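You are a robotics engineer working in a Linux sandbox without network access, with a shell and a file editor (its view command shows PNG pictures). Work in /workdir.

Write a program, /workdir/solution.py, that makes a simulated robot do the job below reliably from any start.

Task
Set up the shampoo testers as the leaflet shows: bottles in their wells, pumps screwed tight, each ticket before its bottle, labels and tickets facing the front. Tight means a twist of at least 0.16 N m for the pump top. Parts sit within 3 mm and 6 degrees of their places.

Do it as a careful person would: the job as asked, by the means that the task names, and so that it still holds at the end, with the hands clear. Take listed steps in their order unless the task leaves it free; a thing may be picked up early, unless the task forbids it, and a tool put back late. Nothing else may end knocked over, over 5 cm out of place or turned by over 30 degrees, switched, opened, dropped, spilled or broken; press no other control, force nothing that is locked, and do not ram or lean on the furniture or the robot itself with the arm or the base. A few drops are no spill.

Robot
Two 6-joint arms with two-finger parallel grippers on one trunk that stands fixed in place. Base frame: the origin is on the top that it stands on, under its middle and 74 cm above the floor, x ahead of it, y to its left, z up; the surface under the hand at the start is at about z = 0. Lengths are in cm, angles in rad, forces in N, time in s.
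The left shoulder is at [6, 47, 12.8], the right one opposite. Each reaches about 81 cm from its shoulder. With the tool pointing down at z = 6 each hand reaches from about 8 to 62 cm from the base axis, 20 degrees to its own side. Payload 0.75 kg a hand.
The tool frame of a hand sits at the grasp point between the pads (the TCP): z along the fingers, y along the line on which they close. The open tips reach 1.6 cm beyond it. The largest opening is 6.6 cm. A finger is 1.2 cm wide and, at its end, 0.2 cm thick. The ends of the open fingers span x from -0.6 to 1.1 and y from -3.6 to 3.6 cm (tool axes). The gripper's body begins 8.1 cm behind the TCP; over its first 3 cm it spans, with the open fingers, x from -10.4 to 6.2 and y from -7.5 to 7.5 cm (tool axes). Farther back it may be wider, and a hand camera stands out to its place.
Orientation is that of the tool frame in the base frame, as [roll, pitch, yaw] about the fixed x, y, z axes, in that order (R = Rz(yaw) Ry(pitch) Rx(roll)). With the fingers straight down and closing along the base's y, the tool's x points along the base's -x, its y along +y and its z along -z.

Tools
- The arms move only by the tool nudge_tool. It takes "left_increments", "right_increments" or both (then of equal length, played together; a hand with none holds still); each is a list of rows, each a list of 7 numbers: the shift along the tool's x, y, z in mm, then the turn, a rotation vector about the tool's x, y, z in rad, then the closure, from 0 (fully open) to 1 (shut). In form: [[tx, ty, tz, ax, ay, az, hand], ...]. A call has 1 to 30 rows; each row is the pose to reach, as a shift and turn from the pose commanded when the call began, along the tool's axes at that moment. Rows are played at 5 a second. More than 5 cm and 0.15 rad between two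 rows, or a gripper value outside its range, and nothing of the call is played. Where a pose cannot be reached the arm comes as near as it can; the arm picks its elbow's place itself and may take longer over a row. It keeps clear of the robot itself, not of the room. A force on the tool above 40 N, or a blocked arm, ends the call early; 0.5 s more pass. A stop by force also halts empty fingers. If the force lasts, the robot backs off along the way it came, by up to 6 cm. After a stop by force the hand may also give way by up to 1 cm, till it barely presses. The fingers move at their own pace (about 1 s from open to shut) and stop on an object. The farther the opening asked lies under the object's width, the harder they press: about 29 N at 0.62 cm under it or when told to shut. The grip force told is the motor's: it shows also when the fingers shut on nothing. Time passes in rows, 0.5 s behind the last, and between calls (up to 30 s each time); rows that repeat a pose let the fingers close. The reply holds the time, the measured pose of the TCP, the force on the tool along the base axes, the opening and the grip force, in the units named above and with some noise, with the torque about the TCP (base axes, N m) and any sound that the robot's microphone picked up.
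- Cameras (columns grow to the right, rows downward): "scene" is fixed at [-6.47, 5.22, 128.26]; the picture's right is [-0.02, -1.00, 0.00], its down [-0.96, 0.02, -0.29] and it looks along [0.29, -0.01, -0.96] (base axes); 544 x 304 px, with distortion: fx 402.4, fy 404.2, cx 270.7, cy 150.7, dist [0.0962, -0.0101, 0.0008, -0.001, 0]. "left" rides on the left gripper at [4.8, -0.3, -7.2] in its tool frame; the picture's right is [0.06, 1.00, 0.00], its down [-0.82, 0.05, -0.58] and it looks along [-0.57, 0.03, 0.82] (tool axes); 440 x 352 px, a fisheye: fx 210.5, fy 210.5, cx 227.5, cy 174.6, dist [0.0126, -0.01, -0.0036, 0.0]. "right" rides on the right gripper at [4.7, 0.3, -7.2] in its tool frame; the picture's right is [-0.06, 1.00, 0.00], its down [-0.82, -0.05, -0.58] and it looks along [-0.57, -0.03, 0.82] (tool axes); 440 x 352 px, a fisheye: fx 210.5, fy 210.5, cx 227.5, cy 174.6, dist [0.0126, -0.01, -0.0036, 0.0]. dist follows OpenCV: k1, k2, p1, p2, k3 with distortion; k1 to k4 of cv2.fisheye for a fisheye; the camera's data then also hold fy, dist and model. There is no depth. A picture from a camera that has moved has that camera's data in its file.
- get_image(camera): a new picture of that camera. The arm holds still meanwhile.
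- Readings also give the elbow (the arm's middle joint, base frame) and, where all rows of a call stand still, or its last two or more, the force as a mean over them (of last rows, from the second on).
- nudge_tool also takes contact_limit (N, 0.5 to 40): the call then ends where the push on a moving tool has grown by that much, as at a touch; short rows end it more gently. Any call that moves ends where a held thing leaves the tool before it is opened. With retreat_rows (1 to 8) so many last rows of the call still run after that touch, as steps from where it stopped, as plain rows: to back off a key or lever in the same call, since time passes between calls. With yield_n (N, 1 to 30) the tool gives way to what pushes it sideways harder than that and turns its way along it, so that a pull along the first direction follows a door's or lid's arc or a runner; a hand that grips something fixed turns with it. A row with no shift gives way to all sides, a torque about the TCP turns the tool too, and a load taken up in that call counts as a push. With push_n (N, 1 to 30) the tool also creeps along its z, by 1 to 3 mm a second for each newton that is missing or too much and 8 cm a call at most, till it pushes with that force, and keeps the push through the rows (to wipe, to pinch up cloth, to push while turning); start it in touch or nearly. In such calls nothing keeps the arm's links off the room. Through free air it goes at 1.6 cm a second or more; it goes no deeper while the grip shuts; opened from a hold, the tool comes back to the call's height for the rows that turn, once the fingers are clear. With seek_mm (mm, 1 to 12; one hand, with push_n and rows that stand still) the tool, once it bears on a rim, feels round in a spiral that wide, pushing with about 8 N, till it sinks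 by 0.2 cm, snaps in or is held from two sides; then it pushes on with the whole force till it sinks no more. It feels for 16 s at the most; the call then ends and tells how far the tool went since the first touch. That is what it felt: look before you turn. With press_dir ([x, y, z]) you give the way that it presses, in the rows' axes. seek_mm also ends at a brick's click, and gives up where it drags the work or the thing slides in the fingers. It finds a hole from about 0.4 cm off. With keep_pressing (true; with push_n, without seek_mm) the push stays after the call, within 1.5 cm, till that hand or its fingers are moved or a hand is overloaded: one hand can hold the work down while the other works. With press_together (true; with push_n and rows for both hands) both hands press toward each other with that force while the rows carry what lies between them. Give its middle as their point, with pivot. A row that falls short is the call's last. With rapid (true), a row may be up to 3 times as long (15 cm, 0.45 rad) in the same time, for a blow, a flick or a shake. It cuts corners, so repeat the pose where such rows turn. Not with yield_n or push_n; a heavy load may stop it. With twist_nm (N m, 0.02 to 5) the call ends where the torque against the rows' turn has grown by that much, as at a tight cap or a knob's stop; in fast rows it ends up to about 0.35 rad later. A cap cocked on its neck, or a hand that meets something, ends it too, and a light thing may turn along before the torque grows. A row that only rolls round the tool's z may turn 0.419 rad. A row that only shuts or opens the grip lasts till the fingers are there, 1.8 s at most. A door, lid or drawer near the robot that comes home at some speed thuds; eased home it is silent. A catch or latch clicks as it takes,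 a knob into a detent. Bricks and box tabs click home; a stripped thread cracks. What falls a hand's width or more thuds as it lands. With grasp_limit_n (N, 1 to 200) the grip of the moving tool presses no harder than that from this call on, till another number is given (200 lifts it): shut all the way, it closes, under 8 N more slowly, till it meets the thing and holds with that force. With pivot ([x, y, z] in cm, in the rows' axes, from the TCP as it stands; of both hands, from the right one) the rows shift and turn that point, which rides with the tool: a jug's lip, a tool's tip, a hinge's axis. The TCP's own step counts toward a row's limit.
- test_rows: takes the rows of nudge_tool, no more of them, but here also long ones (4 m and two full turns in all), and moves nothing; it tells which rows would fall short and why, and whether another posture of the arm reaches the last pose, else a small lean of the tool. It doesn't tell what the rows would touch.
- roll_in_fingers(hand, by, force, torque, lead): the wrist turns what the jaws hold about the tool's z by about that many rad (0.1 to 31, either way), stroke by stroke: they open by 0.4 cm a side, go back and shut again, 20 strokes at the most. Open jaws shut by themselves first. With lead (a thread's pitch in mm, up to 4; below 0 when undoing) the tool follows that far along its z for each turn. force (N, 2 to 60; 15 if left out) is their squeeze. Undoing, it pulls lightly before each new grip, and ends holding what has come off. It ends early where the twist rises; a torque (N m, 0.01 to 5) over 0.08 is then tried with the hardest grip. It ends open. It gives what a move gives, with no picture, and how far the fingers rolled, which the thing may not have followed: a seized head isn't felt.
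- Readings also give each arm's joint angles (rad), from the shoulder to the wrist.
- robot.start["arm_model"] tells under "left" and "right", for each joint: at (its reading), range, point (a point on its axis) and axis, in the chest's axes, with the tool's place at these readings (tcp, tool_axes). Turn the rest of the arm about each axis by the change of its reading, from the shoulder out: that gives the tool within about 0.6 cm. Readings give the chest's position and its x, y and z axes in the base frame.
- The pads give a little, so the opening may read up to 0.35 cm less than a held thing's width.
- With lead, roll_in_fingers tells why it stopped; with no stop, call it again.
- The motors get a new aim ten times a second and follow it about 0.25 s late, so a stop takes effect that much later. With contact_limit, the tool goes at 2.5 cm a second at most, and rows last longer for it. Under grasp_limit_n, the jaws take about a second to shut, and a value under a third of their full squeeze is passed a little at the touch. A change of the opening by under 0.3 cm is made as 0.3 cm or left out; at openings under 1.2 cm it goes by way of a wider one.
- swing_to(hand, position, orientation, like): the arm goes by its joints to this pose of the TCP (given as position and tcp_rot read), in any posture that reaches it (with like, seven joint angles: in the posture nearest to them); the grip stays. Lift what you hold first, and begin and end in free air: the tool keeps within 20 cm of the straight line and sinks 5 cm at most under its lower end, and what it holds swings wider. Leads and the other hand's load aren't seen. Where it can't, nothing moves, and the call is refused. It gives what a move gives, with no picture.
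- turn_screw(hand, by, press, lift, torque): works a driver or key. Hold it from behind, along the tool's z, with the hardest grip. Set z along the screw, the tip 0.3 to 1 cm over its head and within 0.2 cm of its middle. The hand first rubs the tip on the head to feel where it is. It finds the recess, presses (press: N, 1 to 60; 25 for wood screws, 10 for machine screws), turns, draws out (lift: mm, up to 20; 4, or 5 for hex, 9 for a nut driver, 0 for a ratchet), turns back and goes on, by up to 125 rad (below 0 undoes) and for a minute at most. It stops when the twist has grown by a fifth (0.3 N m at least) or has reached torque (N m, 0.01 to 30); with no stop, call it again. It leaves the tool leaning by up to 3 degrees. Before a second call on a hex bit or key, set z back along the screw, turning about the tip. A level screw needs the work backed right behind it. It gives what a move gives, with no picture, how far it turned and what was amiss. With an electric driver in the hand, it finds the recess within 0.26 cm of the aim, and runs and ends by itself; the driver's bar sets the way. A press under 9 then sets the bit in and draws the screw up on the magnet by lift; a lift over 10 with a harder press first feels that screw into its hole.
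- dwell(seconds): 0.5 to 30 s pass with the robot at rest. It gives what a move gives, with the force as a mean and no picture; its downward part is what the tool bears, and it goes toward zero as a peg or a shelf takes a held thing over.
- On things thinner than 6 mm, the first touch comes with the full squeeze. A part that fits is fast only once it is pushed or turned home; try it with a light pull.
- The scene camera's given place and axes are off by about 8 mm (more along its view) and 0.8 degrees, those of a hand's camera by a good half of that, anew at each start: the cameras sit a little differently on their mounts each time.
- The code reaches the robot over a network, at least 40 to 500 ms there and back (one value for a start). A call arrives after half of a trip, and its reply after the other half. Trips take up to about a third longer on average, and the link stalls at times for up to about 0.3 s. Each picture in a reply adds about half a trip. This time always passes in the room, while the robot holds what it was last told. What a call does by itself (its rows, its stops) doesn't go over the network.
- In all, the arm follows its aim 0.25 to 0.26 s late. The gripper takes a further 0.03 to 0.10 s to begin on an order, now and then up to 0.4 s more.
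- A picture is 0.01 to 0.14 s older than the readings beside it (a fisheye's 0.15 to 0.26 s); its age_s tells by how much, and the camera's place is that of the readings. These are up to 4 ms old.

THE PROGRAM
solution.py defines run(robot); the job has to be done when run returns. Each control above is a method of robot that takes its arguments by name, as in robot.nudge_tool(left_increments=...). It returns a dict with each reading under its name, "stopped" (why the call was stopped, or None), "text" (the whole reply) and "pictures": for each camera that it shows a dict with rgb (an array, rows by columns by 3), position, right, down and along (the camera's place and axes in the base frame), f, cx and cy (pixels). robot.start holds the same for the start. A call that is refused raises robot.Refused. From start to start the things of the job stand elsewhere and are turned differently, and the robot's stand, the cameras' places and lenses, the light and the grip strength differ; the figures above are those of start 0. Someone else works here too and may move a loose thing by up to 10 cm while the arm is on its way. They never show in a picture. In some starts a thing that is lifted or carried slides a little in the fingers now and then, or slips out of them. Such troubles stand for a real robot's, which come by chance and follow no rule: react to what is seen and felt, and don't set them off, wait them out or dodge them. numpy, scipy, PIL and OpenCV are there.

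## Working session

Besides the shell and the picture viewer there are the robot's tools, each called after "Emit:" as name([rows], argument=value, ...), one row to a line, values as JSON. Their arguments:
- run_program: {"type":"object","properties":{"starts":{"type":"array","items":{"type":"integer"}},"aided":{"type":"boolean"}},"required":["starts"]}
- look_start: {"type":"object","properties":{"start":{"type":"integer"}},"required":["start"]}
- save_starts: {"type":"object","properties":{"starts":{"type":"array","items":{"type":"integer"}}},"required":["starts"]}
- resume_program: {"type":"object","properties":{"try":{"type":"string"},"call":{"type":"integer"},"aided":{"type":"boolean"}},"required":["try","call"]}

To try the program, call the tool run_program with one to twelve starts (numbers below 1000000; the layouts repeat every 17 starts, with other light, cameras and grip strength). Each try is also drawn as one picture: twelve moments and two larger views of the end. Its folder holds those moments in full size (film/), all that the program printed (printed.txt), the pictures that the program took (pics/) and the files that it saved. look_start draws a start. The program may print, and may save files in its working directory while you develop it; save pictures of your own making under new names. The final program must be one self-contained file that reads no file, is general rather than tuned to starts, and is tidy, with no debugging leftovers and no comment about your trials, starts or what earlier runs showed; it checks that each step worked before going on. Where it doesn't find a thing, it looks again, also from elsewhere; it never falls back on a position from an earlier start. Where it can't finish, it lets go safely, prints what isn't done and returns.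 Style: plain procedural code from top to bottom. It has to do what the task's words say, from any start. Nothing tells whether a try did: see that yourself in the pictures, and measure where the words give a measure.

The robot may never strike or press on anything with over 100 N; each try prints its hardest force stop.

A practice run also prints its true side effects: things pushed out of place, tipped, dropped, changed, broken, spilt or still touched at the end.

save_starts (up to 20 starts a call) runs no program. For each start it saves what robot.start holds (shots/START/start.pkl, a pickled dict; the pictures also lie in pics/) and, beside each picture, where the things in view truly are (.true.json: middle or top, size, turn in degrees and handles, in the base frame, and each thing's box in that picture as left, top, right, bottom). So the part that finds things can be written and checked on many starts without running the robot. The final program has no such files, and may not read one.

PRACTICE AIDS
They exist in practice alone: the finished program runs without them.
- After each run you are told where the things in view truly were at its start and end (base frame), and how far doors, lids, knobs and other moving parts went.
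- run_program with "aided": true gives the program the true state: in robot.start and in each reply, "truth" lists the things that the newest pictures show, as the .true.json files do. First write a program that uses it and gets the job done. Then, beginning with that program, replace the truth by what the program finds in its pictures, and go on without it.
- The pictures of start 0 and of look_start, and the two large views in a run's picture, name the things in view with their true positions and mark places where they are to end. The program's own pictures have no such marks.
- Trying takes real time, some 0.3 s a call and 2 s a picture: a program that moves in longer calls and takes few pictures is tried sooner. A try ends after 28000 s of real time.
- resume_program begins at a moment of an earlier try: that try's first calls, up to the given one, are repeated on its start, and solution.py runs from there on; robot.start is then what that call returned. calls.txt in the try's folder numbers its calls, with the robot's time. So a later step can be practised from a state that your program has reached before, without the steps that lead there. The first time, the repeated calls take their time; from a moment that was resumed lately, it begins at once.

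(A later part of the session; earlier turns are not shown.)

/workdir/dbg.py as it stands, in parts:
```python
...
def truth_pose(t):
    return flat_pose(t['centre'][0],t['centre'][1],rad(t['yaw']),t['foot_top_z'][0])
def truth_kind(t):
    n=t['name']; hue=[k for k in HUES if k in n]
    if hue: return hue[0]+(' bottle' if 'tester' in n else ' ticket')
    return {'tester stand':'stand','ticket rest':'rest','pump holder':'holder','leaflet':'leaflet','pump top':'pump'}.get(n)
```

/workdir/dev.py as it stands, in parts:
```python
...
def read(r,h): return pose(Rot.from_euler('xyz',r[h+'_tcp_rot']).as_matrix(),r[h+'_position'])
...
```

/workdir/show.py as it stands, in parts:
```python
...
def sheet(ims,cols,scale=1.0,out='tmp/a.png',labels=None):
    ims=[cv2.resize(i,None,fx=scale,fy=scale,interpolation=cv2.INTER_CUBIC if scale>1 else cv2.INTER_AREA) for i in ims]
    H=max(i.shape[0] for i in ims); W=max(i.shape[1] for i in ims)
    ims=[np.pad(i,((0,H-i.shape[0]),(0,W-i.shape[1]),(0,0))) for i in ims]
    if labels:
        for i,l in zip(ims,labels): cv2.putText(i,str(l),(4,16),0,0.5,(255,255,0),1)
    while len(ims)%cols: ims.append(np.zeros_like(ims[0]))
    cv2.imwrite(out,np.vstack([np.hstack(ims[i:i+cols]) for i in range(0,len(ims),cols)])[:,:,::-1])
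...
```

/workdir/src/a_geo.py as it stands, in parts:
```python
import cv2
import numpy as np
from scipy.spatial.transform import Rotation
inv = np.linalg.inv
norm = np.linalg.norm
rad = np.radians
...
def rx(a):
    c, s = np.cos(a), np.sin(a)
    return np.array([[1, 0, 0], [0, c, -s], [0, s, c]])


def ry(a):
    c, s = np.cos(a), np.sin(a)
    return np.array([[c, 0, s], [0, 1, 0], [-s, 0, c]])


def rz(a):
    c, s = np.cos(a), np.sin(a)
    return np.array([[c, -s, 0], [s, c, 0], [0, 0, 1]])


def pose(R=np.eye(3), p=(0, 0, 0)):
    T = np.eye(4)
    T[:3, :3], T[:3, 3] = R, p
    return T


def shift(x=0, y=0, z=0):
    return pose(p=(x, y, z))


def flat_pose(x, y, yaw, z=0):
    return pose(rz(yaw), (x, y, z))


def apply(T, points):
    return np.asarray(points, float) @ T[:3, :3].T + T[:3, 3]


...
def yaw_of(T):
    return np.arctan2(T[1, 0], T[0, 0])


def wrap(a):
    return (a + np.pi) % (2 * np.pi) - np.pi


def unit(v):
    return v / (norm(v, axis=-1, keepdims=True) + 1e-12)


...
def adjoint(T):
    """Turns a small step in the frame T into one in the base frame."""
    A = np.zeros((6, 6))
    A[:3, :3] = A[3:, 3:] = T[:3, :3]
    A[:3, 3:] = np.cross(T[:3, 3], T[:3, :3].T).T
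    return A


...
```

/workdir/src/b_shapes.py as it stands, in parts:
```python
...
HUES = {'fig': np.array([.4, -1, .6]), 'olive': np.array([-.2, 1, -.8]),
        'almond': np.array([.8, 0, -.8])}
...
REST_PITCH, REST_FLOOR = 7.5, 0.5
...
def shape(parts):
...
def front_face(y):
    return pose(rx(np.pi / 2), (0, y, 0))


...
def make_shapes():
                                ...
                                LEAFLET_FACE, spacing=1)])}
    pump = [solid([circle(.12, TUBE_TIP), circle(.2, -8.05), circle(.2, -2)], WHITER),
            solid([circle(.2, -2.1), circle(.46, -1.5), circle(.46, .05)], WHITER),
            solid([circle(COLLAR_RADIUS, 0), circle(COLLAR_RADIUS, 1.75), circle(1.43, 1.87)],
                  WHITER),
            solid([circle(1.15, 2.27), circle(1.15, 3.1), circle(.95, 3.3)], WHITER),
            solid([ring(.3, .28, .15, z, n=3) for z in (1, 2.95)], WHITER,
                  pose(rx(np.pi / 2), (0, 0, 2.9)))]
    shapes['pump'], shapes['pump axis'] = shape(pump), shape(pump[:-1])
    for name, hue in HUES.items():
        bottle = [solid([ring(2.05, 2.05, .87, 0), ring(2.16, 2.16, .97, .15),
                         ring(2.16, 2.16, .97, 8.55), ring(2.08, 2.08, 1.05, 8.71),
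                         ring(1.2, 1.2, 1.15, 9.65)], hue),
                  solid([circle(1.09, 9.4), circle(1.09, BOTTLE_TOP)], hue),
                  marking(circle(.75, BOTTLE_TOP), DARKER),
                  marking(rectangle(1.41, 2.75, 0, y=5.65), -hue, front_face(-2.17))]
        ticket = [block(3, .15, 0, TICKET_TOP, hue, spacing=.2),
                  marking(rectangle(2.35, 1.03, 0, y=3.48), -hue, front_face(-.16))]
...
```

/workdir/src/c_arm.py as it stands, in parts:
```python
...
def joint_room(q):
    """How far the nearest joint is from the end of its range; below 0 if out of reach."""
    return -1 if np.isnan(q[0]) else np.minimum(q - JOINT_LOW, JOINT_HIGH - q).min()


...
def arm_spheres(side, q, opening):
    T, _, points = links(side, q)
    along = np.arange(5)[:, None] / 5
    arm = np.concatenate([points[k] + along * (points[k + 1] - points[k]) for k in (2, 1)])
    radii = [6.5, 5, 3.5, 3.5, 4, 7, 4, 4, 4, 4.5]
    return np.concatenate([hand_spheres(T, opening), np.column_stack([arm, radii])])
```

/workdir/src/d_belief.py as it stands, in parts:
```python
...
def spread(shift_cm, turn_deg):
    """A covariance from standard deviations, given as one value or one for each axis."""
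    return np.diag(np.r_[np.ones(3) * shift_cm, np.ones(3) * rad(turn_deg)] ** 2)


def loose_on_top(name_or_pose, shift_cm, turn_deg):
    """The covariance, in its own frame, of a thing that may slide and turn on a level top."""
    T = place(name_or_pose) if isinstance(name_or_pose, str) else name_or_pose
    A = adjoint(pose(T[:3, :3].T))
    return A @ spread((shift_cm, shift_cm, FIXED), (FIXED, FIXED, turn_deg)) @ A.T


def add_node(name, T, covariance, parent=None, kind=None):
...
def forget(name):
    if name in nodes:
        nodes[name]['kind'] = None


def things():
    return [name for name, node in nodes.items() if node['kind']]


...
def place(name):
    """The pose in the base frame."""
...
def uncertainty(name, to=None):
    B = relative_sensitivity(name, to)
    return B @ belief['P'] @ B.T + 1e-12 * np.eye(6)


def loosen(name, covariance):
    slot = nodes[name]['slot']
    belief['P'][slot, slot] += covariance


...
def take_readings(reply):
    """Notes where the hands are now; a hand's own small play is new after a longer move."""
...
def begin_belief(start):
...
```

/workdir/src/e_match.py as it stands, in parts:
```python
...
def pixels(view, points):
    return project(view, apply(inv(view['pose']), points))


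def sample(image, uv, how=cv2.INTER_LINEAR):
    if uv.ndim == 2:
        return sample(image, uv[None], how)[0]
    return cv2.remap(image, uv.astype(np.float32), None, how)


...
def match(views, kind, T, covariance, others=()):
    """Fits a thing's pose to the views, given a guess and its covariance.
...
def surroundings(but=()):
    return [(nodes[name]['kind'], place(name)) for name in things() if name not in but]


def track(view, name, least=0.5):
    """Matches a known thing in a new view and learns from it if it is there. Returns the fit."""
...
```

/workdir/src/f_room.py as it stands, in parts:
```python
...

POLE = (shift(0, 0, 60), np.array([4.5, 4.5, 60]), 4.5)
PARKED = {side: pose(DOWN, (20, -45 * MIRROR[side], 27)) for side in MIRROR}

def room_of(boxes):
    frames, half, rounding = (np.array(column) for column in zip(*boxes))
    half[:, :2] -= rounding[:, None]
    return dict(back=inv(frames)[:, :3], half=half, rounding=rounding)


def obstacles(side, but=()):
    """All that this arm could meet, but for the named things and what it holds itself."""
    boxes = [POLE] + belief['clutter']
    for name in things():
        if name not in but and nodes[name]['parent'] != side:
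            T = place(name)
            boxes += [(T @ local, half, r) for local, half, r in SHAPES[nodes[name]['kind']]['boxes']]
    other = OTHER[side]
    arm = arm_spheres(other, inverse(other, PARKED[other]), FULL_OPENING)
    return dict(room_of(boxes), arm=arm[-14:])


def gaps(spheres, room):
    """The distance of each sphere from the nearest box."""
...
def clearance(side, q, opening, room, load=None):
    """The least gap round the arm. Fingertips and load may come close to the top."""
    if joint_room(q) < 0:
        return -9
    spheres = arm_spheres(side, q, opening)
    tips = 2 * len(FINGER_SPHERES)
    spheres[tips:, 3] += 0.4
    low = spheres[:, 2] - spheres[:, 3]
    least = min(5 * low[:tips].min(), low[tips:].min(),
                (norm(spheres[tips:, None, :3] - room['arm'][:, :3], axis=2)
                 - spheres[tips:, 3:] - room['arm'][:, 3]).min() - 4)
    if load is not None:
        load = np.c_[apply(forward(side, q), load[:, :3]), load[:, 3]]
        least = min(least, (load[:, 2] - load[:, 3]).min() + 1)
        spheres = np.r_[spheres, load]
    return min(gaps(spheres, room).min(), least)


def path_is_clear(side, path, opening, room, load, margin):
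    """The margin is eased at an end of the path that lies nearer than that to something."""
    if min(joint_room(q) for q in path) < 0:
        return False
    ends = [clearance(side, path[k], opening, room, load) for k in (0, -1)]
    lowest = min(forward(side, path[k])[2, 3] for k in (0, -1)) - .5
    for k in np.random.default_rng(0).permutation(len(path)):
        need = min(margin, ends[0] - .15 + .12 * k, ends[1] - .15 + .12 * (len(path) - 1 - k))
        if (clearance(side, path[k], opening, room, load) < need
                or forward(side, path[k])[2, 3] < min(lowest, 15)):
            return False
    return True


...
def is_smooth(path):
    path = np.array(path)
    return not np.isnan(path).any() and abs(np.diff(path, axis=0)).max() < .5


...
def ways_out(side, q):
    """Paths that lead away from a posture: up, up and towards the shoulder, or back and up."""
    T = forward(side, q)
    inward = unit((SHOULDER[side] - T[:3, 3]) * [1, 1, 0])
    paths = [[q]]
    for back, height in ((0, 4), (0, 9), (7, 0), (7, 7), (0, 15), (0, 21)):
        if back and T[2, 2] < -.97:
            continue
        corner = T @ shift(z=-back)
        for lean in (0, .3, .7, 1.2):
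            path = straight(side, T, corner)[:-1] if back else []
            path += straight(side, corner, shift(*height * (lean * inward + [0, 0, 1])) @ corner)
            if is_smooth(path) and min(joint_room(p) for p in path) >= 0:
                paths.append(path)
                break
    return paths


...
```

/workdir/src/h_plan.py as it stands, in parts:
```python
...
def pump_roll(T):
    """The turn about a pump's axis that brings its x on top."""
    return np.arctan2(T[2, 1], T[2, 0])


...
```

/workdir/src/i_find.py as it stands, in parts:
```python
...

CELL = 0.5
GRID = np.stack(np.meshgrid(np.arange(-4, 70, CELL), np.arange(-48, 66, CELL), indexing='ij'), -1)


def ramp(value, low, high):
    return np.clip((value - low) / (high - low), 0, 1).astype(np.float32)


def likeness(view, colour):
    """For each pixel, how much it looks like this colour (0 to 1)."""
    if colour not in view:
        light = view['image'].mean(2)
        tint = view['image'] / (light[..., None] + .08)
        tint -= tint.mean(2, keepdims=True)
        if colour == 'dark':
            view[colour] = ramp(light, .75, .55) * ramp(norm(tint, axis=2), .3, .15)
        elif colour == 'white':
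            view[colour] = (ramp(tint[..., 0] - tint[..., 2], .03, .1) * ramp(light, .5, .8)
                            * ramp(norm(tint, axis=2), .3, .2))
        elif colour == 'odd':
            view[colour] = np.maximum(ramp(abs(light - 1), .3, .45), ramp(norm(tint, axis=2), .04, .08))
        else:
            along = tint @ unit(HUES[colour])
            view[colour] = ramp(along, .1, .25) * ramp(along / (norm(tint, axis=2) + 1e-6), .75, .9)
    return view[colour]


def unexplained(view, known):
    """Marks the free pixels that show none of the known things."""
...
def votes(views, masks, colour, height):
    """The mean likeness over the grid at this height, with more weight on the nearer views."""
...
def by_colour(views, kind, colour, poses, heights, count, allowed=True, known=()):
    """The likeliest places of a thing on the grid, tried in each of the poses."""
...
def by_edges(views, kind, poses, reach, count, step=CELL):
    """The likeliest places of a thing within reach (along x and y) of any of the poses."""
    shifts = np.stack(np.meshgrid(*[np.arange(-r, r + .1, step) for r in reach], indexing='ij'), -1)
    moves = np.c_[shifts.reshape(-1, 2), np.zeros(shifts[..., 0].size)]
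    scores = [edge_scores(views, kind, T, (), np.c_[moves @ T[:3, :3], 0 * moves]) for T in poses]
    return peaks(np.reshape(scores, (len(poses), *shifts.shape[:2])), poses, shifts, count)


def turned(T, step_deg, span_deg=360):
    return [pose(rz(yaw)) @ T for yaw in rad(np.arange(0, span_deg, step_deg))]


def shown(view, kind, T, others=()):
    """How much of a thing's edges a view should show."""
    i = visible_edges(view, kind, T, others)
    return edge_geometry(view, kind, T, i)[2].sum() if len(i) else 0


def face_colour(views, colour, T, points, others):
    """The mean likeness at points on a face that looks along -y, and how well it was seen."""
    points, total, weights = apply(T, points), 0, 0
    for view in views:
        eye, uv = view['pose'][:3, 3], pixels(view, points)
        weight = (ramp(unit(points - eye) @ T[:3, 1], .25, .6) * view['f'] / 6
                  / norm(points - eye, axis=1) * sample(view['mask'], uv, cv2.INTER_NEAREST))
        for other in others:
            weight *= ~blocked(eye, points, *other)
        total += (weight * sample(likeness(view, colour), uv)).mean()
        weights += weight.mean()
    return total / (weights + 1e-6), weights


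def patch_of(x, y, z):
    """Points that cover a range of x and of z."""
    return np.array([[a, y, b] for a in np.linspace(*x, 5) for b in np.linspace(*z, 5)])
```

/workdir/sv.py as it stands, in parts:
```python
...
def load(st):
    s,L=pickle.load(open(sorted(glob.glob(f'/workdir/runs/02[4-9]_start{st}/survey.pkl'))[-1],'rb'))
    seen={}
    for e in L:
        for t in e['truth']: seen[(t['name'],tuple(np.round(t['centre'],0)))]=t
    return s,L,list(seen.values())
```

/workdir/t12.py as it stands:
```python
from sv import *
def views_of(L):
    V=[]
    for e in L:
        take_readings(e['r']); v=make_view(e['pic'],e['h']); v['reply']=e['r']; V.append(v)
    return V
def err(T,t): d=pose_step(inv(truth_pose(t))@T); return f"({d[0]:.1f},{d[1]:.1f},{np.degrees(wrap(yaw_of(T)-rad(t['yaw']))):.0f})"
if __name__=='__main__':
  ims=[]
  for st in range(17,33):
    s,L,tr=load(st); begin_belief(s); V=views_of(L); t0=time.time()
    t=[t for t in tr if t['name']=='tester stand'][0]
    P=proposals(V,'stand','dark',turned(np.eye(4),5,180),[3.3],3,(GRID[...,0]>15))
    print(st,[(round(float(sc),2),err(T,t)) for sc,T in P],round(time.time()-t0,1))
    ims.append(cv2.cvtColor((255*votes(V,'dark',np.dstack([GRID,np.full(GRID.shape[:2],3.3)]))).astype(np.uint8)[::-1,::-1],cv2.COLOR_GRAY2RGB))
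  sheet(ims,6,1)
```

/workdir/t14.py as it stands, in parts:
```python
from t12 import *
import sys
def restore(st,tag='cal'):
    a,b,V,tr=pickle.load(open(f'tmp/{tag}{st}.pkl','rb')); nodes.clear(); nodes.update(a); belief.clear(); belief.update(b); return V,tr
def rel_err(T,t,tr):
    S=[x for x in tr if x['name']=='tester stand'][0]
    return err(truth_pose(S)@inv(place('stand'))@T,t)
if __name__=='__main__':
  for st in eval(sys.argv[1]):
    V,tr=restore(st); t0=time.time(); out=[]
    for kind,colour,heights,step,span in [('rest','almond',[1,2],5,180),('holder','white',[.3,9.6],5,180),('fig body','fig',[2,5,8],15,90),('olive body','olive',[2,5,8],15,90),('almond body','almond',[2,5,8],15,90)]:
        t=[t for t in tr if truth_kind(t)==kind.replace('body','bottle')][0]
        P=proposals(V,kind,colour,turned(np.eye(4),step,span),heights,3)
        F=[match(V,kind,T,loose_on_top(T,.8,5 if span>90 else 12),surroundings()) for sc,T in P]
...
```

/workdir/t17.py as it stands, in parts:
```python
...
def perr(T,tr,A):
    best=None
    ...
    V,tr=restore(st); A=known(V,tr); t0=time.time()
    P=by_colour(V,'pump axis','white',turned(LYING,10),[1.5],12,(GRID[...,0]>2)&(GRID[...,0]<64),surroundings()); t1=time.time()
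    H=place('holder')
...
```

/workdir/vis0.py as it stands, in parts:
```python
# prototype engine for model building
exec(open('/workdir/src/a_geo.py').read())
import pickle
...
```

View /workdir/tmp/a.png

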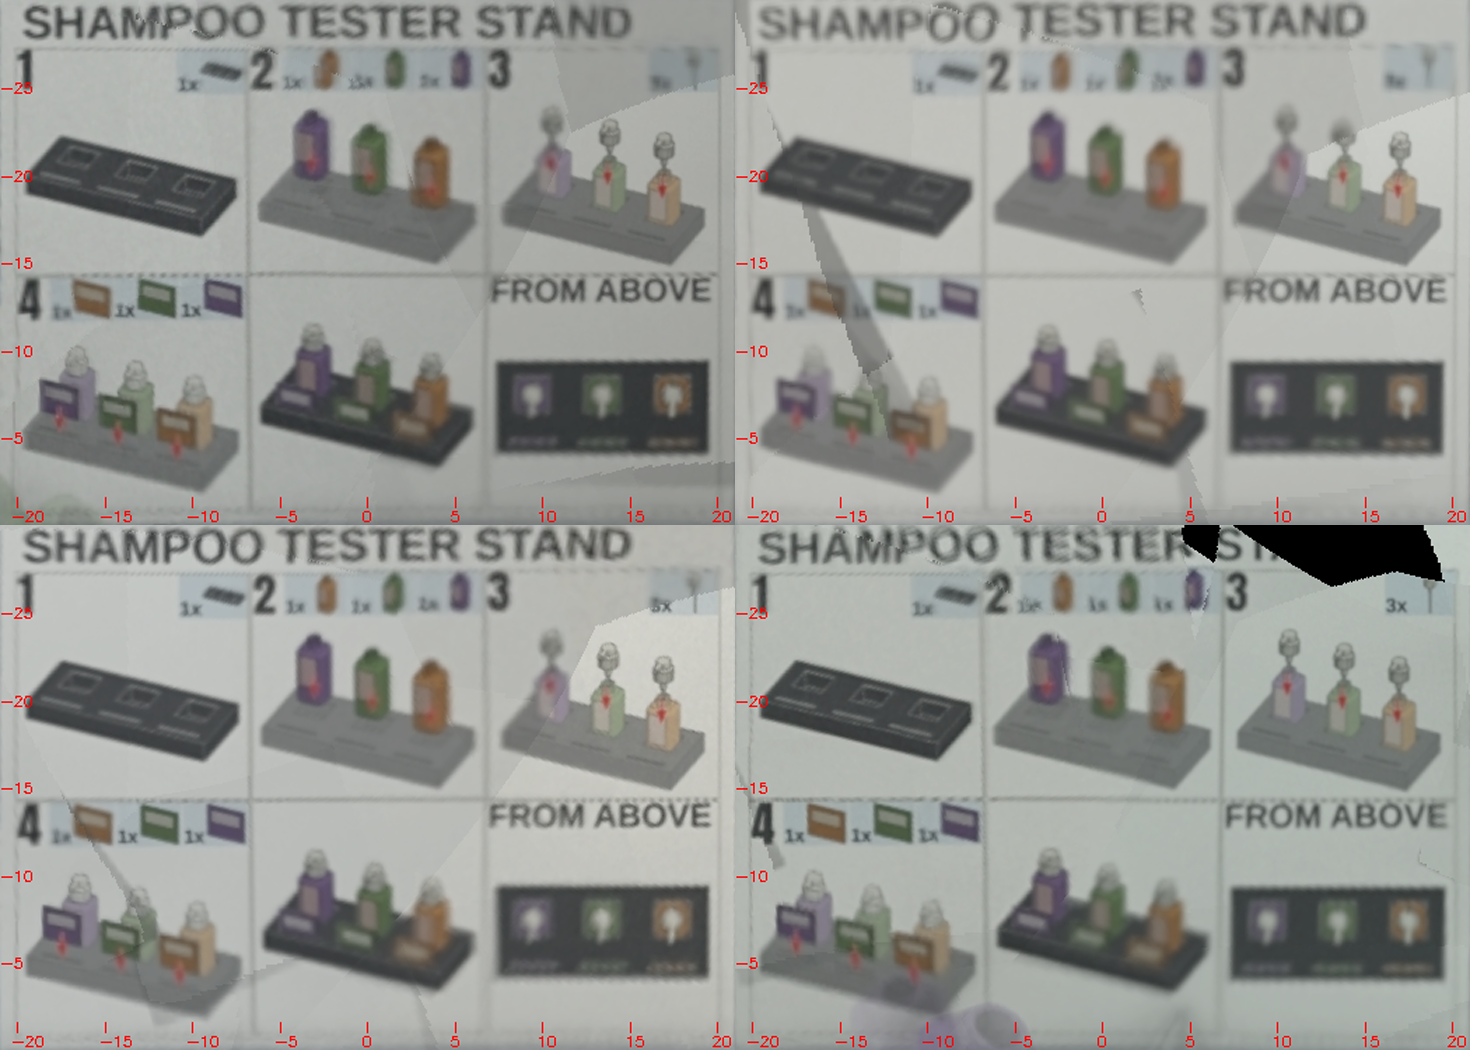

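```bash
cd /workdir; python3 - <<'E'
p='src/a_geo.py'; s=open(p).read()
s=s.replace("import cv2\n","from itertools import permutations\n\nimport cv2\n")
open(p,'w').write(s)
p='src/i_find.py'; s=open(p).read()
s=s.replace("view[colour] = np.maximum(ramp(abs(light - 1), .3, .45), ramp(norm(tint, axis=2), .04, .08))","view[colour] = np.maximum(ramp(abs(light - .95), .35, .5), ramp(norm(tint, axis=2), .05, .09))")
open(p,'w').write(s)
E
cat > src/j_things.py <<'E'


# ---------------------------------------------------------------- the things of the job

LEVEL = np.eye(4)
LYING_PUMP = pose(ry(np.pi / 2), (0, 0, COLLAR_RADIUS))
LYING_BOTTLE = pose(ry(np.pi / 2), (0, 0, 2.16))
LYING_TICKET = pose(rx(np.pi / 2), (0, 0, .15))
LEAFLET_BOTTLES = [(-3.1, 21.7), (.3, 21), (3.7, 20.2)]
PUMPS = ['pump 1', 'pump 2', 'pump 3']
WORK_AREA = (GRID[..., 0] > 2) & (GRID[..., 0] < 64) & (GRID[..., 1] < 54)


def is_known(name):
    return name in nodes and nodes[name]['kind'] is not None


def area_round(point, radius):
    return norm(GRID - point[:2], axis=2) < radius


def learn_from(views, name):
    """Tracks a thing through earlier views, the fullest first, to refine it and the cameras."""
    now, kind, good = belief['reply'], nodes[name]['kind'], 0
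    for view in sorted(views, key=lambda v: -shown(v, kind, place(name))):
        take_readings(view['reply'])
        good += track(view, name, .6)['good']
    for view in views:
        take_readings(view['reply'])
        view['pose'] = place(view['camera'] + ' camera')
    take_readings(now)
    return good


def best_fit(views, kind, guesses, covariance_of):
    fits = [match(views, kind, T, covariance_of(T), surroundings()) for T in guesses]
    return max((fit for fit in fits if fit['amount'] > 15), key=lambda fit: fit['quality'],
               default=dict(quality=0))


def find_stand(views):
    """The stand comes first: it tells how the cameras really sit."""
    for T in by_colour(views, 'stand', 'dark', turned(LEVEL, 5, 180), [STAND_TOP - .1], 1,
                       GRID[..., 0] > 14):
        fullest, scores = sorted(views, key=lambda view: -shown(view, 'stand', T))[:4], []
        for X in turned(LEVEL, 180):
            add_node('stand', T @ X, loose_on_top(T, 2, 4), None, 'stand')
            scores.append(np.mean([
                match([view], 'stand', T @ X, uncertainty('stand', view['camera'] + ' camera'))['quality']
                for view in fullest]))
        add_node('stand', T @ pose(rz(np.pi * np.argmax(scores))), loose_on_top(T, 2, 4), None, 'stand')
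        if max(scores) < .65 or learn_from(views, 'stand') < 2:
            forget('stand')


def find_fixture(views, name, area=WORK_AREA):
    if name == 'leaflet':
        guesses = by_edges(views, name, [flat_pose(60, 8, rad(yaw)) for yaw in range(-110, -69, 4)],
                           (14, 30), 4, 1)
    else:
        colour, heights = {'rest': ('almond', [1, 2]), 'holder': ('white', [.3, 9.6])}[name]
        guesses = by_colour(views, name, colour, turned(LEVEL, 5, 180), heights, 3, area)
    fit = best_fit(views, name, guesses, lambda T: loose_on_top(T, 1, 4))
    if fit['quality'] > .37:
        add_node(name, fit['T'], loose_on_top(fit['T'], .3, 1), None, name)


def read_leaflet(views):
    """The hues from left to right, as seen from the stand's front; None if they are unclear."""
    face = place('leaflet') @ LEAFLET_FACE @ inv(front_face(0))
    seen = [{hue: face_colour(views, hue, face, patch_of((x - .5, x + .8), 0, (z - 1, z + 1.4)), ())[0]
             for hue in HUES} for x, z in LEAFLET_BOTTLES]
    order = [max(HUES, key=colours.get) for colours in seen]
    if len(set(order)) == 3 and min(max(colours.values()) for colours in seen) > .2:
        return order


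def labelled_side(views, hue, poses, label):
    """Of these poses, the one whose front shows the label; None if that is not clear."""
    plain = []
    for T in poses:
        colour, weight = face_colour(views, hue, T, label, surroundings())
        plain.append((colour * weight + .06) / (weight + .1))
    first, second = sorted(plain)[:2]
    belief['plain'] = plain
    return poses[np.argmin(plain)] if second - first > .2 else None


def find_bottle(views, hue, area=WORK_AREA):
    body = hue + ' body'
    guesses = (by_colour(views, body, hue, turned(LEVEL, 15, 90), [2, 5, 8], 2, area)
               + by_colour(views, body, hue, turned(LYING_BOTTLE, 10), [1, 3], 2, area))
    fit = best_fit(views, body, guesses, lambda T: loose_on_top(T, .8, 12))
    if fit['quality'] > .5:
        T = labelled_side(views, hue, [fit['T'] @ X for X in turned(LEVEL, 90)],
                          patch_of((-1, 1), -2.17, (4, 7.8)))
        if T is not None:
            add_node(hue + ' bottle', T, loose_on_top(T, .25, 3), None, hue + ' bottle')


def rest_slots():
    return [place('rest') @ shift(k * REST_PITCH, 0, REST_FLOOR) for k in (-1, 0, 1)]


def find_ticket(views, hue):
    card, face = hue + ' card', patch_of((-2.7, 2.7), -.16, (2.1, 4.9))
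    colours = [max(face_colour(views, hue, T @ X, face, surroundings())[0] for X in turned(LEVEL, 180))
               for T in rest_slots()]
    belief['tc'] = colours
    fit = best_fit(views, card, [rest_slots()[np.argmax(colours)]],
                   lambda T: spread((.3, .2, .1), (5, .5, 2)))
    if fit['quality'] > .4:
        T = labelled_side(views, hue, [fit['T'] @ X for X in turned(LEVEL, 180)],
                          patch_of((-2, 2), -.16, (2.8, 4.2)))
        if T is not None:
            add_node(hue + ' ticket', inv(place('rest')) @ T, spread((.2, .1, .05), (3, .5, 1.5)),
                     'rest', hue + ' ticket')
    return fit['quality']


def find_pumps(views, names, area=WORK_AREA):
    """Pumps are white: on the top they show by their colour, on the holder by their edges."""
    guesses = by_colour(views, 'pump axis', 'white', turned(LYING_PUMP, 10), [1.5], 9 * len(names),
                        area, surroundings())
    if is_known('holder'):
        H = place('holder')
        guesses += by_edges(views, 'pump axis', [shift(*H[:2, 3], .4) @ T for T in turned(LYING_PUMP, 15)],
                            abs(H[:2, :2]) @ [5, 12], 8)
    fits = [match(views, 'pump axis', T, spread(.5, (7, 7, FIXED)), surroundings()) for T in guesses]
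    names = list(names)
    for fit in sorted(fits, key=lambda fit: -fit['quality'] * min(fit['amount'] / 100, 1)):
        collar = apply(fit['T'], [0, 0, .9])
        free = gaps(np.array([[*collar, 0]]), room_of(boxes_of(things()))).min() > 1
        if names and free and fit['quality'] > .45 and 1 < collar[2] < 4:
            add_node(names.pop(0), fit['T'], spread(.3, (3, 3, FIXED)), None, 'pump axis')
            belief.setdefault('pq', []).append(fit['quality'])


def map_clutter(views):
    """Whatever else stands on the top counts as a box as high as a bottle."""
    known = surroundings()
    odd = votes(views, [unexplained(view, known) for view in views], 'odd', 1) > .6
    cells = np.c_[GRID.reshape(-1, 2), np.tile([1.5, 0], (odd.size, 1))]
    odd &= (gaps(cells, room_of(boxes_of(things()) + ROBOT_BOXES)) > 3).reshape(odd.shape)
    odd = cv2.morphologyEx(np.uint8(odd & (GRID[..., 0] > 4)), cv2.MORPH_OPEN, np.ones((5, 5), np.uint8))
    belief['clutter'] = []
    for outline in cv2.findContours(odd, cv2.RETR_EXTERNAL, cv2.CHAIN_APPROX_NONE)[0]:
        corners = GRID[outline[:, 0, 1], outline[:, 0, 0]]
        low, high = corners.min(0), corners.max(0)
        belief['clutter'].append((shift(*(low + high) / 2), np.r_[(high - low) / 2 + .5, 11.5], 0))
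E
python3 - <<'E'
p='/workdir/src/f_room.py'; s=open(p).read()
s=s.replace('''POLE = (shift(0, 0, 60), np.array([4.5, 4.5, 60]), 4.5)
''','''ROBOT_BOXES = [(shift(*centre), np.array([r, r, height]), r) for centre, r, height in [
    ((0, 0, 0), 4.5, 120), ((0, 0, 0), 5.5, 5), ((6, 47, 0), 11, 2.5), ((6, -47, 0), 11, 2.5),
    ((6, 47, 0), 7, 8), ((6, -47, 0), 7, 8)]]
''')
a=s.index("def obstacles"); b=s.index("    other = OTHER[side]")
s=s[:a]+'''def boxes_of(names):
    return [(place(name) @ local, half, r) for name in names
            for local, half, r in SHAPES[nodes[name]['kind']]['boxes']]


def obstacles(side, but=()):
    """All that this arm could meet, but for the named things and what it holds itself."""
    boxes = ROBOT_BOXES + belief['clutter'] + boxes_of(
        name for name in things() if name not in but and nodes[name]['parent'] != side)
'''+s[b:]
s=s.replace('''    if joint_room(q) < 0:
        return -9
    spheres = arm_spheres(side, q, opening)
''','''    spheres = np.delete(arm_spheres(side, q, opening), -5, 0)
''')
s=s.replace("    if min(joint_room(q) for q in path) < 0:\n        return False\n    ends","    if not within_range(path):\n        return False\n    ends")
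s=s.replace("if is_smooth(path) and min(joint_room(p) for p in path) >= 0:","if is_smooth(path) and within_range(path):")
s=s.replace('''def path_is_clear(''','''def within_range(path):
    """No joint gets out of its range, or farther out of it than it begins."""
    return min(joint_room(q) for q in path) >= min(0, joint_room(path[0]) - .01)


def path_is_clear(''')
open(p,'w').write(s)
E
cat > t20.py <<'E'
from t17 import *
ims=[]
for st in eval(sys.argv[1]):
    s,L,tr=load(st); begin_belief(s); V=views_of(L); t0=time.time(); out=[]
    T={truth_kind(t):t for t in tr}
    find_stand(V)
    for n in ('rest','holder','leaflet'): find_fixture(V,n)
    out.append(str([n for n in ('stand','rest','holder','leaflet') if not is_known(n)])+''.join(h[0] for h in read_leaflet(V)))
    for h in HUES:
        find_bottle(V,h); out.append(' '.join(f'{10*p:.0f}' for p in sorted(belief['plain']))+(rel_err(place(h+' bottle'),T[h+' bottle'],tr) if is_known(h+' bottle') else 'NONE'))
    for h in HUES:
        q=find_ticket(V,h); out.append(''.join(f'{9*p:.0f}' for p in sorted(belief['tc']))+f' q{q*100:.0f} '+' '.join(f'{10*p:.0f}' for p in sorted(belief['plain']))+(rel_err(place(h+' ticket'),T[h+' ticket'],tr) if is_known(h+' ticket') else 'NONE'))
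    belief['pq']=[]; find_pumps(V,PUMPS); A=place('stand')@inv(truth_pose(T['stand']))
    out.append(' '.join(f'{q*100:.0f}'+perr(place(n),tr,A) for n,q in zip(PUMPS,belief['pq'])))
    map_clutter(V)
    print(st,'|'.join(out),round(time.time()-t0),flush=True)
    pickle.dump((nodes,belief,V,tr),open(f'tmp/found{st}.pkl','wb'))
E
export OMP_NUM_THREADS=1 OPENBLAS_NUM_THREADS=1; python3 t20.py "range(17,25)" > tmp/o1 & python3 t20.py "range(25,33)" > tmp/o2; wait; cat tmp/o1 tmp/o2
```

```text
17 []foa|0 6 8 10(-0.1,-0.3,-0)|2 6 6 8(0.1,-0.4,-1)|5 6 10 10NONE|006 q80 1 8(-0.0,-0.1,1)|004 q63 1 6(0.0,0.0,0)|039 q67 9 10NONE|84(1.0,1) 82(0.8,13) 78(0.8,2) 20
25 []foa|5 6 6 7NONE|5 6 6 9NONE|3 6 9 10(0.1,0.1,-1)|005 q78 6 8NONE|007 q68 6 10(-0.1,0.0,0)|119 q61 6 10(0.0,-0.1,-0)|74(0.9,1) 74(1.0,3) 70(0.9,1) 19
26 []foa|3 6 6 9(-0.2,0.1,1)|5 6 6 9NONE|5 6 6 10NONE|006 q71 1 7(-0.2,0.1,0)|005 q60 1 8(-0.2,-0.1,0)|139 q77 9 10NONE|84(0.7,179) 80(0.8,1) 79(1.1,1) 21
27 []foa|6 6 6 8NONE|4 6 6 9NONE|4 6 6 10(-0.1,0.2,-1)|004 q58 6 7NONE|006 q51 6 10(-0.2,-0.1,-1)|129 q60 6 10(-0.2,0.0,-1)|65(1.0,36) 52(0.5,179) 51(1.1,1) 19Traceback (most recent call last):
  File "/workdir/t20.py", line 8, in <module>
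    out.append(str([n for n in ('stand','rest','holder','leaflet') if not is_known(n)])+''.join(h[0] for h in read_leaflet(V)))
                                                                                                              ~~~~~~~~~~~~^^^
TypeError: 'NoneType' object is not iterable
Traceback (most recent call last):
  File "/workdir/t20.py", line 8, in <module>
    out.append(str([n for n in ('stand','rest','holder','leaflet') if not is_known(n)])+''.join(h[0] for h in read_leaflet(V)))
                                                                                                              ~~~~~~~~~~~~^^^
TypeError: 'NoneType' object is not iterable
```

```bash
cd /workdir; cat > t21.py <<'E'
from t15 import *
ims=[]
for st in (17,18,25,28):
    V,tr=restore(st); A=known(V,tr); out=[]
    face=place('leaflet')@LEAFLET_FACE@inv(front_face(0))
    print(st,[[round(float(face_colour(V,h,face,patch_of((x-.5,x+.8),0,(z-1,z+1.4)),())[0]),2) for h in HUES] for x,z in LEAFLET_BOTTLES])
    for n,lab in [(h+' bottle',patch_of((-1,1),-2.17,(4,7.8))) for h in HUES]+[(h+' ticket',patch_of((-2,2),-.16,(2.8,4.2))) for h in HUES]:
        T=place(n); h=n.split()[0]
        out.append(n[0]+' '.join('%.2f/%.2f'%face_colour(V,h,T@X,lab,surroundings([n])) for X in turned(LEVEL,90 if 'bottle' in n else 180)))
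        c=apply(T,lab.mean(0)); v=max(V,key=lambda v:(unit(c-v['pose'][:3,3])@T[:3,1])*v['f']/norm(c-v['pose'][:3,3])*sample(v['mask'],pixels(v,c[None]),0)[0])
        ims.append(cv2.resize(cv2.getRectSubPix(gam(v['rgb'],.8),(60,60),tuple(map(float,pixels(v,c)))),None,fx=4,fy=4,interpolation=cv2.INTER_CUBIC))
    print('  ',' | '.join(out))
sheet(ims,6,1)
E
python3 t21.py
```

```text
17 [[0.27, 0.0, 0.08], [0.0, 0.36, 0.29], [0.0, 0.0, 0.92]]
   f0.02/2.41 0.50/0.43 0.75/0.57 1.00/1.61 | o0.18/0.33 0.79/1.57 0.00/0.00 0.00/0.00 | a0.32/0.56 1.00/1.63 0.00/0.00 1.00/3.07 | f0.00/0.79 0.86/0.77 | o0.00/0.69 0.57/0.54 | a0.98/0.84 1.00/0.71
18 [[0.2, 0.0, 0.08], [0.0, 0.28, 0.35], [0.0, 0.0, 0.87]]
   f0.00/0.00 0.00/0.00 0.88/1.84 0.44/0.73 | o0.05/0.11 0.94/1.91 0.00/0.00 0.00/0.00 | a0.62/1.65 1.00/1.82 0.00/0.00 0.00/0.00 | f0.02/0.59 0.96/0.99 | o0.01/0.87 0.97/0.98 | a0.91/0.21 0.00/0.00
25 [[0.26, 0.0, 0.08], [0.0, 0.36, 0.34], [0.0, 0.0, 0.94]]
   f0.35/0.00 0.76/1.78 0.35/0.12 0.00/0.00 | o0.35/0.03 0.97/1.65 0.00/0.00 0.00/0.00 | a0.35/1.58 0.00/0.00 0.98/0.30 1.00/2.97 | f0.00/0.00 0.78/1.47 | o0.00/0.00 0.97/1.49 | a0.00/0.00 1.00/1.59
28 [[0.29, 0.0, 0.1], [0.0, 0.36, 0.38], [0.0, 0.0, 0.97]]
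   f0.00/0.16 0.58/1.18 0.00/0.00 0.00/0.00 | o0.01/0.05 0.85/1.33 0.00/0.00 0.00/0.00 | a0.62/1.02 1.00/2.30 1.00/0.50 0.00/0.00 | f0.00/0.00 0.68/1.51 | o0.00/0.00 0.88/1.92 | a0.00/0.00 1.00/0.62
```

View /workdir/tmp/a.png

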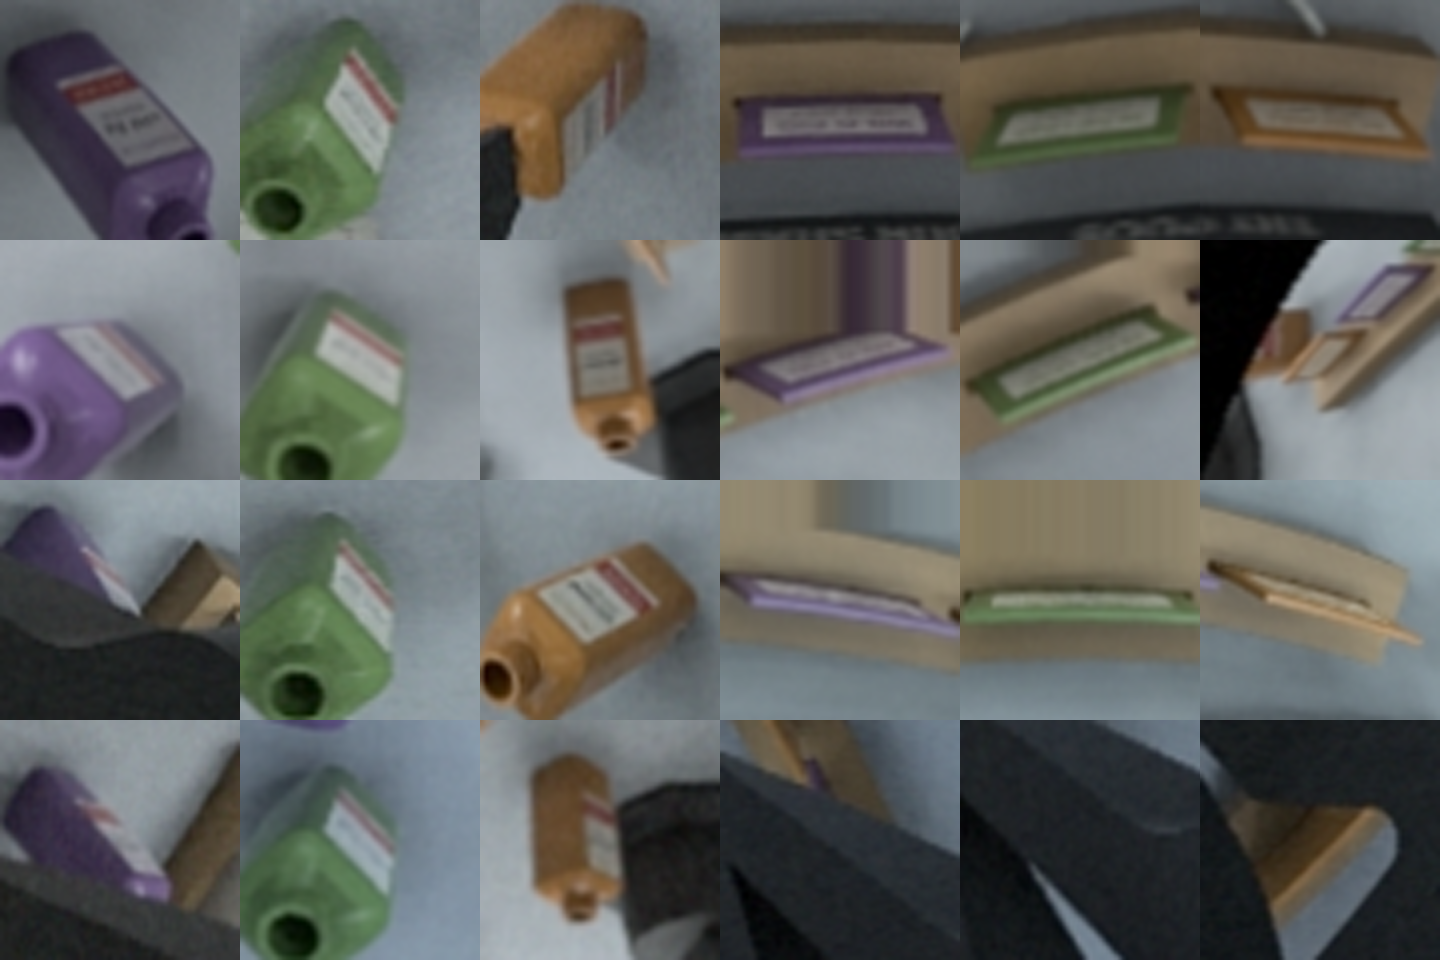

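```bash
cd /workdir; python3 - <<'E'
p='src/i_find.py'; s=open(p).read()
s=s.replace('''            along = tint @ unit(HUES[colour])
            view[colour] = ramp(along, .1, .25) * ramp(along / (norm(tint, axis=2) + 1e-6), .75, .9)''','''            along = (tint + TOP_TINT) @ unit(HUES[colour])
            view[colour] = (ramp(along, .13, .27)
                            * ramp(along / (norm(tint + TOP_TINT, axis=2) + 1e-6), .72, .87))''')
s=s.replace("CELL = 0.5\n","CELL = 0.5\nTOP_TINT = np.array([-.06, 0, .06])\n")
s=s.replace("ramp(unit(points - eye) @ T[:3, 1], .25, .6)","ramp(unit(points - eye) @ T[:3, 1], .2, .55)")
open(p,'w').write(s)
p='src/j_things.py'; s=open(p).read()
a=s.index("def labelled_side"); b=s.index("def find_pumps")
s=s[:a]+'''def find_bottle(views, hue, area=WORK_AREA):
    body = hue + ' body'
    guesses = (by_colour(views, body, hue, turned(LEVEL, 15, 90), [2, 5, 8], 2, area)
               + by_colour(views, body, hue, turned(LYING_BOTTLE, 10), [1, 3], 2, area))
    fit = best_fit(views, body, guesses, lambda T: loose_on_top(T, .8, 12))
    if fit['quality'] > .5:
        add_node(hue + ' bottle', fit['T'], loose_on_top(fit['T'], .25, 3), None, body)


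def rest_slots():
    return [place('rest') @ shift(k * REST_PITCH, 0, REST_FLOOR) for k in (-1, 0, 1)]


def find_ticket(views, hue):
    card, face = hue + ' card', patch_of((-2.7, 2.7), -.16, (2.1, 4.9))
    colours = [max(face_colour(views, hue, T @ X, face, surroundings())[0] for X in turned(LEVEL, 180))
               for T in rest_slots()]
    belief['tc'] = colours
    fit = best_fit(views, card, [rest_slots()[np.argmax(colours)]],
                   lambda T: spread((.3, .2, .1), (5, .5, 2)))
    if fit['quality'] > .4:
        add_node(hue + ' ticket', inv(place('rest')) @ fit['T'],
                 spread((.2, .1, .05), (3, .5, 1.5)), 'rest', card)


'''+s[b:]
s=s.replace("def map_clutter",'''def turn_node(name, angle, kind):
    """Turns a thing's own frame about its z, once its front is known."""
    node, F = nodes[name], np.eye(len(belief['P']))
    F[node['slot'], node['slot']] = adjoint(pose(rz(-angle)))
    belief['P'] = F @ belief['P'] @ F.T
    node.update(T=node['T'] @ pose(rz(angle)), kind=kind)


def find_label(views, name):
    """The label is on the side that least shows the thing's hue. Tells whether that is clear."""
    hue, plain = name.split()[0], []
    sides, label = ((4, patch_of((-1, 1), -2.17, (4.6, 7.8))) if 'bottle' in name
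                    else (2, patch_of((-2, 2), -.16, (2.8, 4.2))))
    for X in turned(LEVEL, 360 / sides):
        colour, weight = face_colour(views, hue, place(name) @ X, label, surroundings([name]))
        plain.append((colour * weight + .06) / (weight + .15))
    first, second = sorted(plain)[:2]
    belief['plain'] = plain
    if second - first > .27 and first < .42:
        turn_node(name, np.argmin(plain) * 2 * np.pi / sides, name)
        return True
    return False


def find_nozzle(views, name):
    """Tries the pump's nozzle all round its axis. Tells whether one way fits clearly best."""
    rolls, T = rad(np.arange(0, 360, 15)), place(name)
    fits = [match(views, 'nozzle', T @ pose(rz(roll)), spread(.06, (.5, .5, 6)),
                  surroundings([name]) + [('pump axis', T)]) for roll in rolls]
    scores = np.array([fit['quality'] * fit['amount'] / (fit['amount'] + 8) for fit in fits])
    best = scores.argmax()
    belief['nz'] = (scores[best], scores[abs(wrap(rolls - rolls[best])) > .7].max())
    if scores[best] > max(.45, .1 + scores[abs(wrap(rolls - rolls[best])) > .7].max()):
        turn_node(name, yaw_of(inv(T) @ fits[best]['T']), 'pump')
        loosen(name, spread(FIXED, (FIXED, FIXED, 6)))
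        return True
    return False


def map_clutter''')
open(p,'w').write(s)
p='src/b_shapes.py'; s=open(p).read()
s=s.replace("    shapes['pump'], shapes['pump axis'] = shape(pump), shape(pump[:-1])\n","    shapes.update({'pump': shape(pump), 'pump axis': shape(pump[:-1]), 'nozzle': shape(pump[-1:])})\n")
open(p,'w').write(s)
E
cat > t20.py <<'E'
from t17 import *
ims=[]
for st in eval(sys.argv[1]):
    s,L,tr=load(st); begin_belief(s); V=views_of(L); t0=time.time(); out=[]
    T={truth_kind(t):t for t in tr}
    find_stand(V)
    for n in ('rest','holder','leaflet'): find_fixture(V,n)
    out.append(str([n for n in ('stand','rest','holder','leaflet') if not is_known(n)])+''.join(h[0] for h in read_leaflet(V) or 'N'))
    for h in HUES: find_bottle(V,h); find_ticket(V,h)
    for n in [h+k for k in (' bottle',' ticket') for h in HUES]:
        ok=find_label(V,n); e=rel_err(place(n),T[n],tr); bad=abs(wrap(yaw_of(place(n))-rad(T[n]['yaw'])))>.1
        out.append(''.join(f'{9*p:.0f}' for p in sorted(belief['plain']))+('?' if not ok else 'WRONG'+e if bad else ''))
    belief['pq']=[]; find_pumps(V,PUMPS); A=place('stand')@inv(truth_pose(T['stand']))
    for n,q in zip(PUMPS,belief['pq']):
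        ok=find_nozzle(V,n); out.append(f"{q*100:.0f}{perr(place(n),tr,A)} {belief['nz'][0]*100:.0f}/{belief['nz'][1]*100:.0f}"+(f" r{np.degrees(wrap(pump_roll(place(n))+np.pi/2)):.0f}" if ok else '?'))
    map_clutter(V)
    print(st,'|'.join(out),round(time.time()-t0),flush=True)
    pickle.dump((nodes,belief,V,tr),open(f'tmp/found{st}.pkl','wb'))
E
export OMP_NUM_THREADS=1 OPENBLAS_NUM_THREADS=1; python3 t20.py "range(17,25)" > tmp/o1 & python3 t20.py "range(25,33)" > tmp/o2; wait; cat tmp/o1 tmp/o2
```

```text
17 []foa|0368|1445|1499|06|15|58?|84(1.0,1) 58/23 r115|82(0.8,13) 37/20?|78(0.8,2) 68/33 r96 24
18 []N|2346?|1446|2459?|18|08|24?|81(0.8,1) 67/35 r93|80(0.5,1) 47/28 r105|62(0.8,0) 66/26 r104 20
19 []foa|1445|0444|1488|17|09|38|79(0.7,1) 56/17 r110|76(1.1,1) 45/21?|73(0.9,1) 23/20? 19
20 []foa|0447|0445|1688|47|49|49|85(0.8,1) 67/25 r106|76(0.6,163) 82/26 r55|67(0.9,1) 52/33 r105 20
21 []foa|1456|0456|1488|46|48|48|86(0.9,1) 75/30 r107|83(0.8,1) 61/28 r107|69(1.2,4) 26/19? 18
22 []foa|1366|1447?|1449|46|48|49|73(0.7,1) 55/20 r104|68(0.6,1) 51/33 r89|65(0.8,1) 68/36 r-108 18
23 []foa|1244?|0446|1478|47|48|49|84(0.7,7) 58/23 r90|87(0.6,1) 70/18 r107|66(0.9,3) 51/19 r107 18
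24 []foa|2446?|0447|2449?|44?|48|49|84(0.9,1) 54/29 r107|84(0.6,0) 67/32 r105|73(0.8,3) 70/33 r104 21
25 []foa|2245?|2446?|1469|46?|48|49|74(0.9,1) 66/33 r108|74(1.0,3) 48/28 r107|70(0.9,1) 46/32 r105 23
26 []foa|2446?|2446?|2449?|16|17|39|84(0.7,179) 76/34 r-53|80(0.8,1) 70/24 r106|79(1.1,1) 50/24 r110 24
27 []foa|4445?|2447?|1449|45?|48|49|65(1.0,36) 62/35 r89|52(0.5,179) 64/27 r87|51(1.1,1) 47/27 r102 21
28 []foa|1334?|2445?|1489?|45?|48|48|73(0.9,4) 43/30?|71(0.9,3) 38/37?|55(1.5,1) 41/22? 21
29 []foa|0346?|0446|1589|17|16|59?|75(0.8,2) 57/27 r106|75(0.7,1) 65/38 r109|72(0.8,3) 61/30 r88 20
30 []N|0244?|0447|0449|47|48|48|83(0.7,1) 57/26 r103|78(0.7,0) 53/19 r107|68(1.0,12) 49/20 r124 20
31 []foa|1267?|0446|1489?|26|26|59?|87(0.9,2) 37/36?|86(1.0,0) 60/29 r105|78(0.9,2) 58/28 r105 18
32 []N|0336|0347|1678|25|28|59?|73(0.8,1) 64/17 r105|71(0.8,1) 71/26 r105|66(0.8,8) 62/22 r90 18
```

```bash
cd /workdir; python3 - <<'E'
p='src/i_find.py'; s=open(p).read()
s=s.replace("(ramp(along, .13, .27)\n","(ramp(along / SATURATION[colour], .4, .9)\n")
s=s.replace("CELL = 0.5\n","CELL = 0.5\nSATURATION = {'fig': .26, 'olive': .28, 'almond': .48}\n")
open(p,'w').write(s)
p='src/j_things.py'; s=open(p).read()
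a=s.index("    order = [max(HUES"); b=s.index("def find_bottle")
s=s[:a]+'''    scores = {order: sum(colours[hue] for colours, hue in zip(seen, order))
              for order in permutations(HUES)}
    first, second = sorted(scores, key=scores.get, reverse=True)[:2]
    belief['lf'] = scores[first], scores[second]
    if scores[first] > .5 and scores[first] > scores[second] + .15:
        return first


'''+s[b:]
open(p,'w').write(s)
E
sed -i "s/or 'N'))/or 'N')+'%.1f %.1f'%belief['lf'])/; s/belief\['pq'\]=\[\]; find_pumps(V,PUMPS);/belief['pq']=[]; find_pumps(V,PUMPS) if len(sys.argv)>2 else 0;/" t20.py; sed -i "s/    pickle.dump((nodes,belief,V,tr),open(f'tmp\/found/    if len(sys.argv)>2: pickle.dump((nodes,belief,V,tr),open(f'tmp\/found/" t20.py
export OMP_NUM_THREADS=1 OPENBLAS_NUM_THREADS=1; python3 t20.py "range(17,25)" > tmp/o1 & python3 t20.py "range(25,33)" > tmp/o2; wait; cat tmp/o1 tmp/o2
cat > t22.py <<'E'
from t14 import *
ims=[]
for st in range(17,33):
    V,tr=restore(st,'found'); im=np.zeros((160,260,3),np.uint8)
    def draw(b,c):
        T,h,r=b; P=apply(T,[[x*h[0],y*h[1],z*h[2]] for x in(-1,1) for y in(-1,1) for z in(-1,1)]); cv2.polylines(im,[cv2.convexHull(np.c_[(75-P[:,1])*2,(72-P[:,0])*2].astype(np.int32))],True,c)
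    for b in boxes_of(things()): draw(b,(255,255,255))
    for b in belief['clutter']: draw(b,(255,255,0))
    for b in ROBOT_BOXES: draw(b,(0,150,255))
    for t in tr:
        if not truth_kind(t): draw((flat_pose(*t['centre'][:2],rad(t['yaw'])),np.array(t['size'])/2,0),(255,0,0))
    ims.append(im)
sheet(ims,4,1.4,labels=list(range(17,33)))
E
python3 t22.py
```

```text
17 []foa1.4 0.7|0378|1446|1489|07|16|18 10
18 []foa1.2 0.6|2447?|1447|1449|18|08|14? 9Traceback (most recent call last):
  File "/workdir/t20.py", line 9, in <module>
    for h in HUES: find_bottle(V,h); find_ticket(V,h)
                                     ~~~~~~~~~~~^^^^^
  File "/workdir/src/j_things.py", line 97, in find_ticket
    for T in rest_slots()]
             ~~~~~~~~~~^^
  File "/workdir/src/j_things.py", line 91, in rest_slots
    return [place('rest') @ shift(k * REST_PITCH, 0, REST_FLOOR) for k in (-1, 0, 1)]
            ~~~~~^^^^^^^^
  File "/workdir/src/d_belief.py", line 53, in place
    node = nodes[name]
           ~~~~~^^^^^^
KeyError: 'rest'
Traceback (most recent call last):
  File "/workdir/t20.py", line 9, in <module>
    for h in HUES: find_bottle(V,h); find_ticket(V,h)
                                     ~~~~~~~~~~~^^^^^
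  File "/workdir/src/j_things.py", line 97, in find_ticket
    for T in rest_slots()]
             ~~~~~~~~~~^^
  File "/workdir/src/j_things.py", line 91, in rest_slots
    return [place('rest') @ shift(k * REST_PITCH, 0, REST_FLOOR) for k in (-1, 0, 1)]
            ~~~~~^^^^^^^^
  File "/workdir/src/d_belief.py", line 53, in place
    node = nodes[name]
           ~~~~~^^^^^^
KeyError: 'rest'
```

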